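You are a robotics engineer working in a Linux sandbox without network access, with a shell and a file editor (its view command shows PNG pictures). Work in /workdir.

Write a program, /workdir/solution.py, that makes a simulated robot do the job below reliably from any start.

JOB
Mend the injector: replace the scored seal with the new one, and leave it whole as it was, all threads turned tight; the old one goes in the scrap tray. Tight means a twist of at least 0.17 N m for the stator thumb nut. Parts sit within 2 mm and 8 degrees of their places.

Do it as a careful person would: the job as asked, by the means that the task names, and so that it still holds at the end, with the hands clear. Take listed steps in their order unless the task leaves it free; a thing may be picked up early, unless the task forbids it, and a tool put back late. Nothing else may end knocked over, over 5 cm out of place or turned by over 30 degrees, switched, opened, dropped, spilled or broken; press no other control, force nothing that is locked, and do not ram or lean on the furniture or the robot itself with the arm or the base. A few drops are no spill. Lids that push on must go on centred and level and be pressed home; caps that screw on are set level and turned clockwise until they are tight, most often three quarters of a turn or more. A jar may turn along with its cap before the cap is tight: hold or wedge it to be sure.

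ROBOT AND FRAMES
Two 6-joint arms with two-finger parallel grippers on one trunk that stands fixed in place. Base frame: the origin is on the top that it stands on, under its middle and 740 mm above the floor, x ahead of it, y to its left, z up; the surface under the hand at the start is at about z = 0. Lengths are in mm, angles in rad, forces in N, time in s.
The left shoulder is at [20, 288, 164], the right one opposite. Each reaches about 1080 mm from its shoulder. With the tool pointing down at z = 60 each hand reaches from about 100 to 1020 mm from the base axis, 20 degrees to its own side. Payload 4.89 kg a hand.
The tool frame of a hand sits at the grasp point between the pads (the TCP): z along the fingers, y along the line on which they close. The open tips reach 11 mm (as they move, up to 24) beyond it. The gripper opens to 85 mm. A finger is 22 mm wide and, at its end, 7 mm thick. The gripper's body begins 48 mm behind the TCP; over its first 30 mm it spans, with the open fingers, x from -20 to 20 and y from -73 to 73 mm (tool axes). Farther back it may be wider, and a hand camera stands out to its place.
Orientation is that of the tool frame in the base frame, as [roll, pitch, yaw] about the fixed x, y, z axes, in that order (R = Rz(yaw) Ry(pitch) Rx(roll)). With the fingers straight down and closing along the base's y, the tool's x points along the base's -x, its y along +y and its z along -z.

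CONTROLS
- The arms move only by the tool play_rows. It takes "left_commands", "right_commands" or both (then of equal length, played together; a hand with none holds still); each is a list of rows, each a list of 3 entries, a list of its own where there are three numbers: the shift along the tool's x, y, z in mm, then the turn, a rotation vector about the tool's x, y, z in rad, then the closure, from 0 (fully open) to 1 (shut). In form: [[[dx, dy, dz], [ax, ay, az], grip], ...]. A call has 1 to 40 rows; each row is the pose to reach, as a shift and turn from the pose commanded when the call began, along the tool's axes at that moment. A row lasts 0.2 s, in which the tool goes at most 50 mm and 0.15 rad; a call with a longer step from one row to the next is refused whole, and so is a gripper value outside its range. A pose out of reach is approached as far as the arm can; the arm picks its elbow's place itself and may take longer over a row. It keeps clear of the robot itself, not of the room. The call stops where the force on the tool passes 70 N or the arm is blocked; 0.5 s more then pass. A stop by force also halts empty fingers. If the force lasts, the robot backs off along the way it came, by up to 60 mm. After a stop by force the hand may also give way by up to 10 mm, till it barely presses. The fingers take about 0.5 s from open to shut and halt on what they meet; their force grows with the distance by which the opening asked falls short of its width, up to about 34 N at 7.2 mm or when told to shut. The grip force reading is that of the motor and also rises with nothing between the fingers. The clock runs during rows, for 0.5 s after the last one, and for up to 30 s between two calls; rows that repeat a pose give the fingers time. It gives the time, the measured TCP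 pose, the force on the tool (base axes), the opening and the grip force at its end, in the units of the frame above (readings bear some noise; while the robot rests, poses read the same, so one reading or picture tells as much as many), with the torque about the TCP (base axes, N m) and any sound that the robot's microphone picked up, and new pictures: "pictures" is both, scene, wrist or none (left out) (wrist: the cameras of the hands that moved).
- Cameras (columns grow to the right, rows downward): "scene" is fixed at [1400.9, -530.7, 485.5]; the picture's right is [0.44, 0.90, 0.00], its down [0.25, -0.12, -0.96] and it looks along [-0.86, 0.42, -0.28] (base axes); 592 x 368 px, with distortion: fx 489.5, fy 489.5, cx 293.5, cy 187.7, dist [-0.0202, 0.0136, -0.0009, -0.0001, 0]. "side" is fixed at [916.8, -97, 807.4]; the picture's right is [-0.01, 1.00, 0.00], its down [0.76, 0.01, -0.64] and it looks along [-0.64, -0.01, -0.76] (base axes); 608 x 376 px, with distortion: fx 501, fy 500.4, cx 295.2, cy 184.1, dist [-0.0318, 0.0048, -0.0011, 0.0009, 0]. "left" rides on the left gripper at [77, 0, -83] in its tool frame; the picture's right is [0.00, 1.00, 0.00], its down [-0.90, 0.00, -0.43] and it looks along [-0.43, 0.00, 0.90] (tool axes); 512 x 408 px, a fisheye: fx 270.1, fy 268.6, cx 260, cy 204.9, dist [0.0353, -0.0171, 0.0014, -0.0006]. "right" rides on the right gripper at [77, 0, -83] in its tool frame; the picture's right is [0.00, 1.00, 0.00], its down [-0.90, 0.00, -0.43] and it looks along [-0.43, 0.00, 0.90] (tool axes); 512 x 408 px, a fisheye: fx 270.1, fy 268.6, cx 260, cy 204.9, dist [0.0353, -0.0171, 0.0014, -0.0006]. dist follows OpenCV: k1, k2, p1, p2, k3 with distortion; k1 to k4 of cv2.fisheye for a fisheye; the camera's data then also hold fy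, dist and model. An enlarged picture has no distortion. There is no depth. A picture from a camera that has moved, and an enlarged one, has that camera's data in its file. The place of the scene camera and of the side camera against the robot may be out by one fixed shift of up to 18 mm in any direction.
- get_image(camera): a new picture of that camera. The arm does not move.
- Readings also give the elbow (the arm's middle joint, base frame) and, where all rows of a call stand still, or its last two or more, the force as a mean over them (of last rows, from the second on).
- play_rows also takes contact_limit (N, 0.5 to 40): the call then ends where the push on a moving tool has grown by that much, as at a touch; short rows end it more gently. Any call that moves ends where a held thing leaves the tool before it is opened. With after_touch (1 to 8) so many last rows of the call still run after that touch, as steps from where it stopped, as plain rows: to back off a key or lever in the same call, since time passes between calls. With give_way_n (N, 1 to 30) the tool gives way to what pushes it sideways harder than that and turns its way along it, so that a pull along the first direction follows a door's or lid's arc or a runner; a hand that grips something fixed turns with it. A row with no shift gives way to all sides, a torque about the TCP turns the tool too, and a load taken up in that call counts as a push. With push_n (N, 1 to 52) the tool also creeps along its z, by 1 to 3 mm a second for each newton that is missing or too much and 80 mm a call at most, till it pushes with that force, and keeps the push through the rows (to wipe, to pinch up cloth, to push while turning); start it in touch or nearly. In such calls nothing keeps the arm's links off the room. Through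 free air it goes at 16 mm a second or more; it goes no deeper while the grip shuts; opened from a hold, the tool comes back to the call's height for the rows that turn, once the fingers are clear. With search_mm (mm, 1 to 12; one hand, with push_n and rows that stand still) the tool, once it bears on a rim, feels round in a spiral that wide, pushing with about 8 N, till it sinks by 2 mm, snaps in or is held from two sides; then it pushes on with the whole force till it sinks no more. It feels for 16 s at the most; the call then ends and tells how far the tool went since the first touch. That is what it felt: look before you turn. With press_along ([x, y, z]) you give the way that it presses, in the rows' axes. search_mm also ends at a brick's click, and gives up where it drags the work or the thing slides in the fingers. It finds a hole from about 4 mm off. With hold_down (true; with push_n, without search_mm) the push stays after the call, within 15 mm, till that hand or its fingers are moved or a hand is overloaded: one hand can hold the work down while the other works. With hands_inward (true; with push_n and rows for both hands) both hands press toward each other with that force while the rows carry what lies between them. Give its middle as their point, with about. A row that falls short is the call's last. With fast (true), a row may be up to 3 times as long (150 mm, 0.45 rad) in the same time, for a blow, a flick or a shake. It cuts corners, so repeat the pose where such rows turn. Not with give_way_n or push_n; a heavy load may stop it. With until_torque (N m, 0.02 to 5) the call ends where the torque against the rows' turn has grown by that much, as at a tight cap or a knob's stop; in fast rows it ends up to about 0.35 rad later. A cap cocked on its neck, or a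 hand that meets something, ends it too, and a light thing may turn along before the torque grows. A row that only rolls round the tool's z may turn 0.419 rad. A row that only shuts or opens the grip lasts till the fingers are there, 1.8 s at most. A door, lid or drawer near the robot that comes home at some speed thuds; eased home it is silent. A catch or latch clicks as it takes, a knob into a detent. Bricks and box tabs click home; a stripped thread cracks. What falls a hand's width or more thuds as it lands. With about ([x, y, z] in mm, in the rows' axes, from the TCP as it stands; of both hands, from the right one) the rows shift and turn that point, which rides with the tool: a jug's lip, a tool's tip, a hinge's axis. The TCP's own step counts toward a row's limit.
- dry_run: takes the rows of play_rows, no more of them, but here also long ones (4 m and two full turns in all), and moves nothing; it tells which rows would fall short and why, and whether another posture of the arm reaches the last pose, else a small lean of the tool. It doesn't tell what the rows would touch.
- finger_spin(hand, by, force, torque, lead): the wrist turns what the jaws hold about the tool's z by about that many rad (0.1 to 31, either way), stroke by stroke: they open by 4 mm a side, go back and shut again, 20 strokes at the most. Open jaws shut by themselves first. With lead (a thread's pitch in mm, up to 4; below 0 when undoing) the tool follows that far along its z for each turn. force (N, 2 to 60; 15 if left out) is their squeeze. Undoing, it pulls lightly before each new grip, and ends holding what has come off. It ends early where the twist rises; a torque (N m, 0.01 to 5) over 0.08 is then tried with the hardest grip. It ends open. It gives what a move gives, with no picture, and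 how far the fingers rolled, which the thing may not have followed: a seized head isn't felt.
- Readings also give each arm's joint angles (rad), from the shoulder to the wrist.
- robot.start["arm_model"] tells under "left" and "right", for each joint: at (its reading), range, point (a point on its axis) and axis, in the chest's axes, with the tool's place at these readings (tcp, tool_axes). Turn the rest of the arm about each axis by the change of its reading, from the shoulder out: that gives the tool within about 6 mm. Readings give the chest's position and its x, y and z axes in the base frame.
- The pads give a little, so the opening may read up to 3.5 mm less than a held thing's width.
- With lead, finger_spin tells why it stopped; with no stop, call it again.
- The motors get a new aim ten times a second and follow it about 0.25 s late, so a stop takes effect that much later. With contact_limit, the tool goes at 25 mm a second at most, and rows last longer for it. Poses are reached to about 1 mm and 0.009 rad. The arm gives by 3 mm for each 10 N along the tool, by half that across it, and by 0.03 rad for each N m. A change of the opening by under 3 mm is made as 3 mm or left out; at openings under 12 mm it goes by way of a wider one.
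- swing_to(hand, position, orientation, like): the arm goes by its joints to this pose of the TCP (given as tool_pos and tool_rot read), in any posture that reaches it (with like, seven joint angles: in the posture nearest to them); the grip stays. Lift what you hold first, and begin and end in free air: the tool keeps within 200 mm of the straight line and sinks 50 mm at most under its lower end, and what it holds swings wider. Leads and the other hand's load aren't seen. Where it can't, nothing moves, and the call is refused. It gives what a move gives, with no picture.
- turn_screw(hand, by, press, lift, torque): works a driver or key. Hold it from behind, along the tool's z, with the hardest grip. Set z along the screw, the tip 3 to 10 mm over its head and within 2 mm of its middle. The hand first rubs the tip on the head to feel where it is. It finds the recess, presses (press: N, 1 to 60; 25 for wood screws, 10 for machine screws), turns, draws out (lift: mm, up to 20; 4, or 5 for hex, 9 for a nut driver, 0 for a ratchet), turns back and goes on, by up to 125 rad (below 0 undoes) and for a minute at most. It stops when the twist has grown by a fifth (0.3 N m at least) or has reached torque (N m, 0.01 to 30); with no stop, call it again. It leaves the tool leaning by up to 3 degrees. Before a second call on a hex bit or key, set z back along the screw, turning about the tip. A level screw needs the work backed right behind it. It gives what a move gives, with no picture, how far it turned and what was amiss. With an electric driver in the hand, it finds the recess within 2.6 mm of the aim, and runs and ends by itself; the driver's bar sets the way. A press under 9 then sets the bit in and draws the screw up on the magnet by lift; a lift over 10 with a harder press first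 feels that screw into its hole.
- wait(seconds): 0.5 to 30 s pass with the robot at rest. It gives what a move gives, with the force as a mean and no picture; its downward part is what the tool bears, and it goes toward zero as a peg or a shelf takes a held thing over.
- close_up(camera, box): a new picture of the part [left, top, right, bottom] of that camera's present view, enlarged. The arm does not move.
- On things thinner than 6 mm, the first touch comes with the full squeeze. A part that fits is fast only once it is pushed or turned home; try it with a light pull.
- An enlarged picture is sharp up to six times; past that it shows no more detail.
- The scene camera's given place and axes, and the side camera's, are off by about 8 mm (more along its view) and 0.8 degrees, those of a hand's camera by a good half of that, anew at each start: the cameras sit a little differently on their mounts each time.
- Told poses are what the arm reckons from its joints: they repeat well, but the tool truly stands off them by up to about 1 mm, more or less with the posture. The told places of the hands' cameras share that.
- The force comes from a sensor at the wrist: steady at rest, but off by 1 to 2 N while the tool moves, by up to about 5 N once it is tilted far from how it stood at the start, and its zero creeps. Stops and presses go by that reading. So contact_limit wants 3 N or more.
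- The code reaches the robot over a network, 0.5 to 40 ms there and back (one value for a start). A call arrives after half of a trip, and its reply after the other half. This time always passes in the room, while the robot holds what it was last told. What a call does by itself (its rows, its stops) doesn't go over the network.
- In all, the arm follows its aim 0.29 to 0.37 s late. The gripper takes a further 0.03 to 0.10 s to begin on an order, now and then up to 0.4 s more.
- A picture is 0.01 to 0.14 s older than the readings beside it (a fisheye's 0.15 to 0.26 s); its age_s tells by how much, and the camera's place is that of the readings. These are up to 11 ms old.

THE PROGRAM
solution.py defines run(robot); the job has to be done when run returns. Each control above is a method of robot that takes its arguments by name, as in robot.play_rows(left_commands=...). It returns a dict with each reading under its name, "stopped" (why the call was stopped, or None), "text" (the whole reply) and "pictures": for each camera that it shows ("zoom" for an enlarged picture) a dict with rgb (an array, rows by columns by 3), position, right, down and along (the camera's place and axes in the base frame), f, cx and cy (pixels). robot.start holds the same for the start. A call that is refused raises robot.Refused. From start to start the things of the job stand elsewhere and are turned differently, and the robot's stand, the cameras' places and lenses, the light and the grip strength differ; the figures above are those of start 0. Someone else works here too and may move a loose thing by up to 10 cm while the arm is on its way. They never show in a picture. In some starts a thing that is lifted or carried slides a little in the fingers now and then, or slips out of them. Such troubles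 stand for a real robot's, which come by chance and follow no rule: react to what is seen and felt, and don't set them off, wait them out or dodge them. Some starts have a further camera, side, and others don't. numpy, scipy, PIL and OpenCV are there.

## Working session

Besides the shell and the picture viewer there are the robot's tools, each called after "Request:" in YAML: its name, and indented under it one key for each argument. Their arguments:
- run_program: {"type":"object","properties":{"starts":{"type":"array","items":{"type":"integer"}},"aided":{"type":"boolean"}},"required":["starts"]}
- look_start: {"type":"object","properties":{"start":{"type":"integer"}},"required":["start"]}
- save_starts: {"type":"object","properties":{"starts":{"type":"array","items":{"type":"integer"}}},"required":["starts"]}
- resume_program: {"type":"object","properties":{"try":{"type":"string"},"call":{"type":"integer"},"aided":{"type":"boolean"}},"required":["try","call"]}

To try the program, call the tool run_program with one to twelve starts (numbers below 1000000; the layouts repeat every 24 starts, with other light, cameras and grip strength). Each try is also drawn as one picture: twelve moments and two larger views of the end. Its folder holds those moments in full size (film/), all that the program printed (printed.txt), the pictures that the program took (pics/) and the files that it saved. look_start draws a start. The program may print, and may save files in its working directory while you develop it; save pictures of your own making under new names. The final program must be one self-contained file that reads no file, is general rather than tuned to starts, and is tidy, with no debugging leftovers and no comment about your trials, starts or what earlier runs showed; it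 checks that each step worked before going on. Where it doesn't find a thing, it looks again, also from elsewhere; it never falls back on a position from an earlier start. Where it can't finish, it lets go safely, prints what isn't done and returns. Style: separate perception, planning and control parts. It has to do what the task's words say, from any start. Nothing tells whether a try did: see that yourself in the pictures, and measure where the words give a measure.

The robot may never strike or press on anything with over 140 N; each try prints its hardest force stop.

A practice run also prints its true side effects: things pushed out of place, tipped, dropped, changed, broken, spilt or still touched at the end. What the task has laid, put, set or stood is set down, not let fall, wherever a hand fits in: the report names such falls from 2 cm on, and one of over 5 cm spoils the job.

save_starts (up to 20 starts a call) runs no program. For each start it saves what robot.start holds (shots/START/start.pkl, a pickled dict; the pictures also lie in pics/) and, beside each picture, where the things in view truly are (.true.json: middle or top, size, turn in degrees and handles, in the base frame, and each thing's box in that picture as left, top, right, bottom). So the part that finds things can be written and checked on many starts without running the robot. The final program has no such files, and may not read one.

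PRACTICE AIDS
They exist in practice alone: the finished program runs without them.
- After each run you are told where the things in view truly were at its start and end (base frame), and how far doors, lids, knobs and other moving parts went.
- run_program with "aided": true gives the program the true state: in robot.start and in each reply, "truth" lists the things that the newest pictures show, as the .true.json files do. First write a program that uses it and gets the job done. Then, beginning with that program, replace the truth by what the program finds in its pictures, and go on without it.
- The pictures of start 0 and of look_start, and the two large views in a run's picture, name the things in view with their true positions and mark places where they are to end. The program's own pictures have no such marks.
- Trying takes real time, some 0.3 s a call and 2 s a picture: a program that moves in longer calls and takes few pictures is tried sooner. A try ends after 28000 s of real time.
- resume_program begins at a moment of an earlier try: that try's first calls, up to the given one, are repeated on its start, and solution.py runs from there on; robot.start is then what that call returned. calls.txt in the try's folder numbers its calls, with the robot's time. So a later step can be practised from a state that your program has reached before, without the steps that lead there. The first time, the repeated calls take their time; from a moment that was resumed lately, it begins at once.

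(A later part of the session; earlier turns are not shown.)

Request:
run_program:
  starts: [24,27,35,44]

```text
start 24: the program ran to its end; ended at 735 s after 353 calls; force stops 0; side effects: none; picture: runs/017_start24/film.png
truly, at the start (base frame, mm): new seal middle [217.0, 36.0, 4.0], turned 21.0 degrees; valve stator middle [317.0, -105.0, 81.0], turned 142.0 degrees; stator thumb nut middle [299.0, -128.0, 99.0], turned 142.0 degrees; stator thumb nut middle [347.0, -109.0, 99.0], turned 142.0 degrees; stator thumb nut middle [306.0, -77.0, 99.0], turned 142.0 degrees; scrap top [497.0, -231.0, 4.0], turned 142.0 degrees; leaflet middle [242.0, -275.0, 133.0], turned 131.0 degrees; scrap tray middle [497.0, -231.0, 13.0], turned 142.0 degrees; injector body middle [317.0, -105.0, 49.0], turned 142.0 degrees; amber bottle middle [394.0, -658.0, 50.0], turned 133.0 degrees
truly, at the end (base frame, mm): new seal middle [317.0, -104.0, 71.0], turned 22.0 degrees; valve stator middle [318.0, -104.0, 81.0], turned 142.0 degrees; stator thumb nut middle [299.0, -128.0, 99.0], turned -99.0 degrees; stator thumb nut middle [347.0, -108.0, 99.0], turned -98.0 degrees; stator thumb nut middle [306.0, -76.0, 99.0], turned -98.0 degrees; scored seal middle [483.0, -226.0, 8.0], turned 149.0 degrees; scrap top [497.0, -231.0, 4.0], turned 142.0 degrees; injector body middle [317.0, -104.0, 49.0], turned 142.0 degrees; leaflet middle [242.0, -275.0, 133.0], turned 131.0 degrees; scrap tray middle [497.0, -231.0, 13.0], turned 142.0 degrees
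he torque grew by the amount asked; the commanded pose is now the measured one
#334 718 l jaws<tighten<fit_nut [306.2, -76.6, 126.4] 105 F [-0.5, 0.2, 0.5] Tz -0.11 w 23.3 40.9 
#335 721 l wind<tighten<fit_nut [306.1, -76.6, 126.4] 97 F [0.3, -0.3, -0.1] Tz -0.15 w 23.3 40.8 stopped in row 6 (left hand): the torque grew by the amount asked; the commanded pose is now the measured one
#336 722 l wind<tighten<fit_nut [306.1, -76.6, 126.4] 96 F [-0.5, -0.1, 0.4] Tz -0.2 w 23.3 41.1 stopped in row 3 (left hand): the torque grew by the amount asked; the commanded pose is now the measured one
#337 723 l jaws<fit_nut [306.1, -76.6, 126.3] 96 F [0.1, 0.0, 0.4] Tz 0.0 w 36.3 0.2 
#338 725 l move<withdraw<fit_nut [305.9, -76.4, 179.9] 96 F [-0.2, -0.1, -1.0] Tz 0.0 w 36.3 0.0 
#340 726 l move<travel<look_at<sight_injector<inspect [322.6, -149.0, 179.9] 96 F [0.1, 0.8, 0.3] Tz 0.01 w 36.3 0.0 
#341 close_up close_view<look_at<sight_injector<inspect
   measure PORT_MARKS guess [ 318.18 -103.95    2.49] 100.0 -> [ 317.79 -103.66    2.48  100.  ] [0. 0.] fit 1.00
#343 728 l move<travel<look_at<inspect [317.7, -104.0, 179.7] 96 F [0.0, 0.2, 0.1] Tz -0.01 w 36.3 0.0 
#344 close_up close_view<look_at<inspect
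   measure BORE_MARKS guess [ 299.47 -127.41    0.  ] 114.0 -> [ 298.8  -127.66    0.    114.  ] [0. 0.] fit 0.59
Trying again: nut 1 isn't down on the stator.
#345 729 l jaws<recover [317.7, -104.1, 179.7] 96 F [0.0, 0.6, 0.2] Tz 0.0 w 46.2 0.1 
#347 731 l move<travel<look_at<sight_injector<inspect [322.1, -148.1, 179.3] 96 F [0.1, 0.5, -0.5] Tz 0.01 w 46.2 0.1 
#348 close_up close_view<look_at<sight_injector<inspect
   measure PORT_MARKS guess [ 317.79 -103.66    2.48] 100.0 -> [ 317.82 -103.94    2.48  100.  ] [0. 0.] fit 1.00
#350 732 l move<travel<look_at<inspect [318.1, -104.5, 179.9] 96 F [0.0, 0.0, -0.2] Tz 0.01 w 46.2 0.1 
#351 close_up close_view<look_at<inspect
   measure BORE_MARKS guess [ 299.5  -127.69    0.  ] 114.0 -> [ 298.86 -127.43    0.    114.  ] [0. 0.] fit 0.75
   measure BORE_MARKS guess [ 347.55 -107.92    0.  ] 114.0 -> [ 346.93 -107.85    0.    114.  ] [0. 0.] fit 0.81
   measure BORE_MARKS guess [306.4  -76.19   0.  ] 114.0 -> [305.99 -76.04   0.   114.  ] [0. 0.] fit 1.00
The injector is mended, and the old seal is in the scrap tray.
#352 733 l jaws<recover<stand_clear [318.1, -103.5, 179.8] 96 F [0.2, -0.1, 0.6] Tz 0.01 w 56.2 0.0 
#353 735 l move<stand_clear [318.2, -103.6, 300.0] 96 F [-0.3, 0.0, -0.3] Tz -0.01 w 56.2 0.1 
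real 947 cpu 8

start 27: the program ran to its end; ended at 725 s after 342 calls; force stops 0; side effects: none; picture: runs/017_start27/film.png
truly, at the start (base frame, mm): new seal middle [275.0, -210.0, 4.0], turned -161.0 degrees; valve stator middle [177.0, -44.0, 81.0], turned -58.0 degrees; stator thumb nut middle [202.0, -28.0, 99.0], turned -58.0 degrees; stator thumb nut middle [150.0, -30.0, 99.0], turned -58.0 degrees; stator thumb nut middle [178.0, -74.0, 99.0], turned -58.0 degrees; scrap top [52.0, 137.0, 4.0], turned -58.0 degrees; leaflet middle [506.0, 39.0, 133.0], turned -43.0 degrees; chemical jar middle [782.0, -545.0, 43.0], turned 39.0 degrees; amber bottle middle [887.0, -468.0, 88.0], turned 23.0 degrees; lint free wipes box middle [746.0, -221.0, 35.0], turned -51.0 degrees
truly, at the end (base frame, mm): new seal middle [176.0, -44.0, 71.0], turned -178.0 degrees; valve stator middle [176.0, -45.0, 81.0], turned -58.0 degrees; stator thumb nut middle [202.0, -28.0, 99.0], turned 66.0 degrees; stator thumb nut middle [150.0, -30.0, 99.0], turned 81.0 degrees; stator thumb nut middle [177.0, -74.0, 99.0], turned 75.0 degrees; scored seal middle [39.0, 155.0, 8.0], turned -49.0 degrees; scrap top [52.0, 137.0, 4.0], turned -58.0 degrees; injector body middle [177.0, -44.0, 49.0], turned -58.0 degrees; scrap tray middle [52.0, 137.0, 13.0], turned -58.0 degrees; leaflet middle [506.0, 39.0, 133.0], turned -43.0 degrees
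.2 42.6 
#324 712 l wind<tighten<fit_nut [177.2, -74.5, 127.1] 90 F [0.9, 1.0, 0.7] Tz -0.14 w 23.2 43.5 stopped in row 6 (left hand): the torque grew by the amount asked; the commanded pose is now the measured one
#325 713 l wind<tighten<fit_nut [177.2, -74.5, 127.1] 88 F [1.2, -0.1, 0.7] Tz -0.16 w 23.2 43.2 stopped in row 3 (left hand): the torque grew by the amount asked; the commanded pose is now the measured one
#326 714 l jaws<fit_nut [177.1, -74.5, 127.0] 89 F [0.8, -0.3, 0.7] Tz -0.01 w 36.4 0.1 
#327 715 l move<withdraw<fit_nut [177.0, -74.4, 180.0] 89 F [0.7, 0.2, 0.4] Tz -0.01 w 36.4 0.0 
#329 717 l move<travel<look_at<sight_injector<inspect [175.3, -89.6, 180.1] 89 F [0.5, 0.4, 0.8] Tz -0.01 w 36.4 0.0 
#330 close_up close_view<look_at<sight_injector<inspect
   measure PORT_MARKS guess [176.32 -44.22   5.27] 100.0 -> [176.12 -44.55   5.27 100.  ] [0. 0.] fit 1.00
#332 718 l move<travel<look_at<inspect [175.1, -44.8, 179.5] 89 F [0.6, -0.6, 0.3] Tz -0.01 w 36.4 0.0 
#333 close_up close_view<look_at<inspect
   measure BORE_MARKS guess [201.66 -28.8    0.  ] 114.0 -> [202.04 -28.51   0.   114.  ] [0. 0.] fit 1.00
   measure BORE_MARKS guess [149.72 -30.31   0.  ] 114.0 -> [149.93 -29.96   0.   114.  ] [0. 0.] fit 0.95
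   measure BORE_MARKS guess [176.99 -74.54   0.  ] 114.0 -> [177.2  -74.13   0.   114.  ] [0. 0.] fit 0.64
Trying again: nut 3 isn't down on the stator.
#334 719 l jaws<recover [176.1, -44.6, 179.8] 89 F [0.9, 0.2, 0.9] Tz 0.0 w 46.5 0.0 
#336 721 l move<travel<look_at<sight_injector<inspect [174.6, -89.6, 179.7] 89 F [0.7, 0.8, 0.9] Tz 0.0 w 46.5 0.0 
#337 close_up close_view<look_at<sight_injector<inspect
   measure PORT_MARKS guess [176.12 -44.55   5.27] 100.0 -> [176.08 -44.72   5.26 100.  ] [0. 0.] fit 1.00
#339 722 l move<travel<look_at<inspect [175.6, -44.8, 180.0] 89 F [0.3, -0.3, 0.3] Tz 0.01 w 46.5 0.1 
#340 close_up close_view<look_at<inspect
   measure BORE_MARKS guess [201.62 -28.99   0.  ] 114.0 -> [202.11 -28.51   0.   114.  ] [0. 0.] fit 0.98
   measure BORE_MARKS guess [149.68 -30.47   0.  ] 114.0 -> [149.92 -29.96   0.   114.  ] [0. 0.] fit 1.00
   measure BORE_MARKS guess [176.93 -74.71   0.  ] 114.0 -> [177.28 -74.21   0.   114.  ] [0. 0.] fit 0.75
The injector is mended, and the old seal is in the scrap tray.
#341 724 l jaws<recover<stand_clear [175.6, -45.0, 180.0] 89 F [0.3, -0.3, 0.1] Tz 0.0 w 56.3 0.3 
#342 725 l move<stand_clear [175.4, -44.9, 300.1] 89 F [1.2, 0.5, 0.6] Tz -0.02 w 56.3 0.0 
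real 935 cpu 9

start 35: the program ran to its end; ended at 727 s after 327 calls; force stops 0; side effects: none; picture: runs/017_start35/film.png
truly, at the start (base frame, mm): new seal middle [145.0, 48.0, 4.0], turned 121.0 degrees; valve stator middle [174.0, 180.0, 81.0], turned -124.0 degrees; stator thumb nut middle [199.0, 163.0, 99.0], turned -124.0 degrees; stator thumb nut middle [176.0, 209.0, 99.0], turned -124.0 degrees; stator thumb nut middle [147.0, 167.0, 99.0], turned -124.0 degrees; scrap top [290.0, 367.0, 4.0], turned -124.0 degrees; leaflet middle [443.0, 125.0, 133.0], turned -114.0 degrees; amber bottle middle [722.0, 289.0, 50.0], turned -133.0 degrees
truly, at the end (base frame, mm): new seal middle [174.0, 179.0, 71.0], turned 116.0 degrees; valve stator middle [175.0, 179.0, 81.0], turned -124.0 degrees; stator thumb nut middle [199.0, 162.0, 99.0], turned -4.0 degrees; stator thumb nut middle [176.0, 209.0, 99.0], turned 5.0 degrees; stator thumb nut middle [147.0, 166.0, 99.0], turned -2.0 degrees; scored seal middle [285.0, 351.0, 8.0], turned -128.0 degrees; scrap top [290.0, 367.0, 4.0], turned -124.0 degrees; injector body middle [174.0, 179.0, 49.0], turned -125.0 degrees; leaflet middle [443.0, 125.0, 133.0], turned -114.0 degrees; scrap tray middle [290.0, 367.0, 13.0], turned -124.0 degrees
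 166.5, 130.4] 54 F [0.4, -0.6, -0.3] Tz 0.01 w 23.2 20.2 
#307 675 r wind<fit_nut [146.6, 166.6, 129.6] 84 F [0.3, 0.3, -0.1] Tz 0.02 w 23.2 20.3 
#308 680 r wind<fit_nut [146.8, 166.7, 129.5] 54 F [0.1, -0.3, 0.4] Tz 0.0 w 23.2 20.8 
#309 685 r wind<fit_nut [146.6, 166.8, 128.7] 84 F [0.5, -0.1, -0.1] Tz 0.02 w 23.2 20.0 
#310 690 r wind<fit_nut [146.8, 166.7, 129.2] 54 F [0.2, -0.4, 2.2] Tz -0.01 w 23.2 20.4 
#311 695 r wind<fit_nut [146.6, 166.8, 128.4] 84 F [0.5, 0.4, -0.1] Tz -0.01 w 23.2 20.3 
#312 700 r wind<fit_nut [146.7, 166.9, 128.3] 54 F [0.3, -0.7, 2.0] Tz 0.01 w 23.2 20.8 
#313 704 r wind<fit_nut [146.6, 166.5, 127.3] 84 F [0.5, 0.0, -0.5] Tz 0.0 w 23.2 20.2 
#314 709 r wind<fit_nut [147.0, 167.0, 127.2] 54 F [-0.4, -0.4, 2.4] Tz 0.0 w 23.2 20.6 
#315 714 r wind<fit_nut [146.3, 166.1, 126.6] -132 F [0.4, 0.2, 0.0] Tz -0.17 w 23.2 21.1 stopped in row 23 (right hand): the torque grew by the amount asked; the commanded pose is now the measured on
#316 715 r jaws<tighten<fit_nut [146.3, 166.1, 126.6] -131 F [-0.3, -0.9, 0.5] Tz -0.07 w 23.2 39.8 
#317 718 r wind<tighten<fit_nut [146.3, 166.1, 126.6] -137 F [0.6, 1.2, 0.0] Tz -0.12 w 23.2 40.1 stopped in row 5 (right hand): the torque grew by the amount asked; the commanded pose is now the measured one
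#318 718 r jaws<fit_nut [146.3, 166.2, 126.6] -136 F [0.2, 0.0, 0.1] Tz -0.01 w 36.5 0.1 
#319 720 r move<withdraw<fit_nut [146.0, 165.6, 180.1] -136 F [0.4, 0.3, -0.7] Tz -0.02 w 36.5 0.0 
#321 722 r move<travel<look_at<sight_injector<inspect [207.8, 210.3, 180.6] -136 F [0.1, -0.6, -0.3] Tz 0.0 w 36.5 0.1 
#322 close_up close_view<look_at<sight_injector<inspect
   measure PORT_MARKS guess [174.28 179.23   4.11] 100.0 -> [174.58 179.16   4.11 100.  ] [0. 0.] fit 1.00
#324 723 r move<travel<look_at<inspect [174.4, 179.3, 180.2] -136 F [0.8, 0.5, -0.3] Tz -0.02 w 36.5 0.0 
#325 close_up close_view<look_at<inspect
   measure BORE_MARKS guess [199.23 162.07   0.  ] 114.0 -> [198.17 162.09   0.   114.  ] [0. 0.] fit 0.95
   measure BORE_MARKS guess [177.05 209.06   0.  ] 114.0 -> [176.11 208.92   0.   114.  ] [0. 0.] fit 0.80
   measure BORE_MARKS guess [147.45 166.35   0.  ] 114.0 -> [146.43 166.48   0.   114.  ] [0. 0.] fit 0.88
The injector is mended, and the old seal is in the scrap tray.
#326 725 r jaws<recover<stand_clear [174.5, 179.3, 180.1] -136 F [0.8, 0.4, -0.3] Tz -0.02 w 46.5 0.1 
#327 726 r move<stand_clear [174.5, 179.4, 300.0] -136 F [0.2, 0.0, -0.3] Tz -0.01 w 46.5 0.1 
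real 872 cpu 9

start 44: the program ran to its end; ended at 777 s after 382 calls; force stops 0; side effects: none; picture: runs/017_start44/film.png
truly, at the start (base frame, mm): new seal middle [397.0, -155.0, 4.0], turned -135.0 degrees; valve stator middle [279.0, -122.0, 81.0], turned -84.0 degrees; stator thumb nut middle [309.0, -119.0, 99.0], turned -84.0 degrees; stator thumb nut middle [261.0, -98.0, 99.0], turned -84.0 degrees; stator thumb nut middle [267.0, -150.0, 99.0], turned -84.0 degrees; scrap top [246.0, 95.0, 4.0], turned -84.0 degrees; leaflet middle [617.0, 8.0, 133.0], turned -88.0 degrees; scrap tray middle [246.0, 95.0, 13.0], turned -84.0 degrees; amber bottle middle [624.0, 317.0, 50.0], turned -93.0 degrees; lint free wipes box middle [715.0, -528.0, 35.0], turned -77.0 degrees; injector body middle [279.0, -122.0, 49.0], turned -84.0 degrees
truly, at the end (base frame, mm): new seal middle [279.0, -122.0, 71.0], turned -84.0 degrees; valve stator middle [279.0, -122.0, 81.0], turned -84.0 degrees; stator thumb nut middle [308.0, -119.0, 99.0], turned 17.0 degrees; stator thumb nut middle [261.0, -98.0, 99.0], turned 48.0 degrees; stator thumb nut middle [266.0, -150.0, 99.0], turned 52.0 degrees; scored seal middle [247.0, 80.0, 8.0], turned -76.0 degrees; scrap top [246.0, 95.0, 4.0], turned -84.0 degrees; injector body middle [279.0, -122.0, 49.0], turned -84.0 degrees; scrap tray middle [246.0, 95.0, 13.0], turned -84.0 degrees; leaflet middle [617.0, 8.0, 133.0], turned -88.0 degrees
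t_nut [267.0, -150.0, 128.9] 45 F [1.0, -3.9, 0.7] Tz 0.0 w 23.1 16.8 
#364 739 r wind<fit_nut [266.7, -150.2, 129.3] 15 F [-0.6, -3.7, 2.8] Tz 0.0 w 23.1 16.3 
#365 743 r wind<fit_nut [266.7, -150.3, 128.4] 45 F [0.8, -3.0, 0.1] Tz 0.03 w 23.1 17.4 
#366 749 r wind<fit_nut [266.9, -150.0, 128.2] 15 F [-0.6, -3.9, 3.4] Tz -0.03 w 23.1 21.2 
#367 754 r wind<fit_nut [266.9, -150.1, 127.2] 45 F [1.4, -4.3, -0.2] Tz 0.02 w 23.1 20.5 
#368 759 r wind<fit_nut [266.7, -150.3, 127.2] 15 F [0.9, -3.1, 0.0] Tz -0.01 w 23.1 17.2 
#369 764 r wind<fit_nut [266.4, -150.2, 126.6] -166 F [-2.3, -0.6, 0.5] Tz -0.17 w 23.1 17.1 stopped in row 22 (right hand): the torque grew by the amount asked; the commanded pose is now the measured on
#370 765 r jaws<tighten<fit_nut [266.4, -150.2, 126.6] -166 F [-0.7, 1.0, -0.2] Tz 0.07 w 23.1 33.4 
#371 767 r wind<tighten<fit_nut [266.4, -150.2, 126.6] -173 F [-1.5, 0.3, 0.8] Tz -0.14 w 23.1 33.7 stopped in row 5 (right hand): the torque grew by the amount asked; the commanded pose is now the measured one
#372 768 r wind<tighten<fit_nut [266.3, -150.2, 126.6] -174 F [-0.5, 0.3, -0.1] Tz -0.2 w 23.1 34.0 stopped in row 3 (right hand): the torque grew by the amount asked; the commanded pose is now the measured one
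#373 769 r jaws<fit_nut [266.3, -150.2, 126.5] -174 F [-0.5, 0.4, -0.1] Tz -0.02 w 36.3 0.1 
#374 771 r move<withdraw<fit_nut [266.2, -150.3, 179.8] -174 F [-1.1, 0.3, -0.9] Tz -0.01 w 36.3 0.1 
#376 772 r move<travel<look_at<sight_injector<inspect [324.1, -117.1, 180.0] -174 F [-1.3, 0.1, 0.0] Tz -0.03 w 36.3 0.1 
#377 close_up close_view<look_at<sight_injector<inspect
   measure PORT_MARKS guess [ 279.22 -122.02    4.82] 100.0 -> [ 278.76 -121.99    4.81  100.  ] [0. 0.] fit 1.00
#379 774 r move<travel<look_at<inspect [278.3, -121.8, 180.0] -174 F [-0.3, 0.1, 0.0] Tz -0.01 w 36.3 0.1 
#380 close_up close_view<look_at<inspect
   measure BORE_MARKS guess [ 308.61 -118.97    0.  ] 114.0 -> [ 308.75 -119.69    0.    114.  ] [0. 0.] fit 1.00
   measure BORE_MARKS guess [261.22 -97.65   0.  ] 114.0 -> [261.43 -98.41   0.   114.  ] [0. 0.] fit 1.00
   measure BORE_MARKS guess [ 266.45 -149.35    0.  ] 114.0 -> [ 266.72 -150.01    0.    114.  ] [0. 0.] fit 1.00
The injector is mended, and the old seal is in the scrap tray.
#381 775 r jaws<recover<stand_clear [278.4, -121.8, 180.0] -174 F [-0.2, 0.4, 0.1] Tz 0.0 w 46.5 0.0 
#382 777 r move<stand_clear [278.5, -121.9, 299.9] -174 F [-0.8, 0.0, -0.3] Tz -0.01 w 46.5 0.0 
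real 965 cpu 10
```

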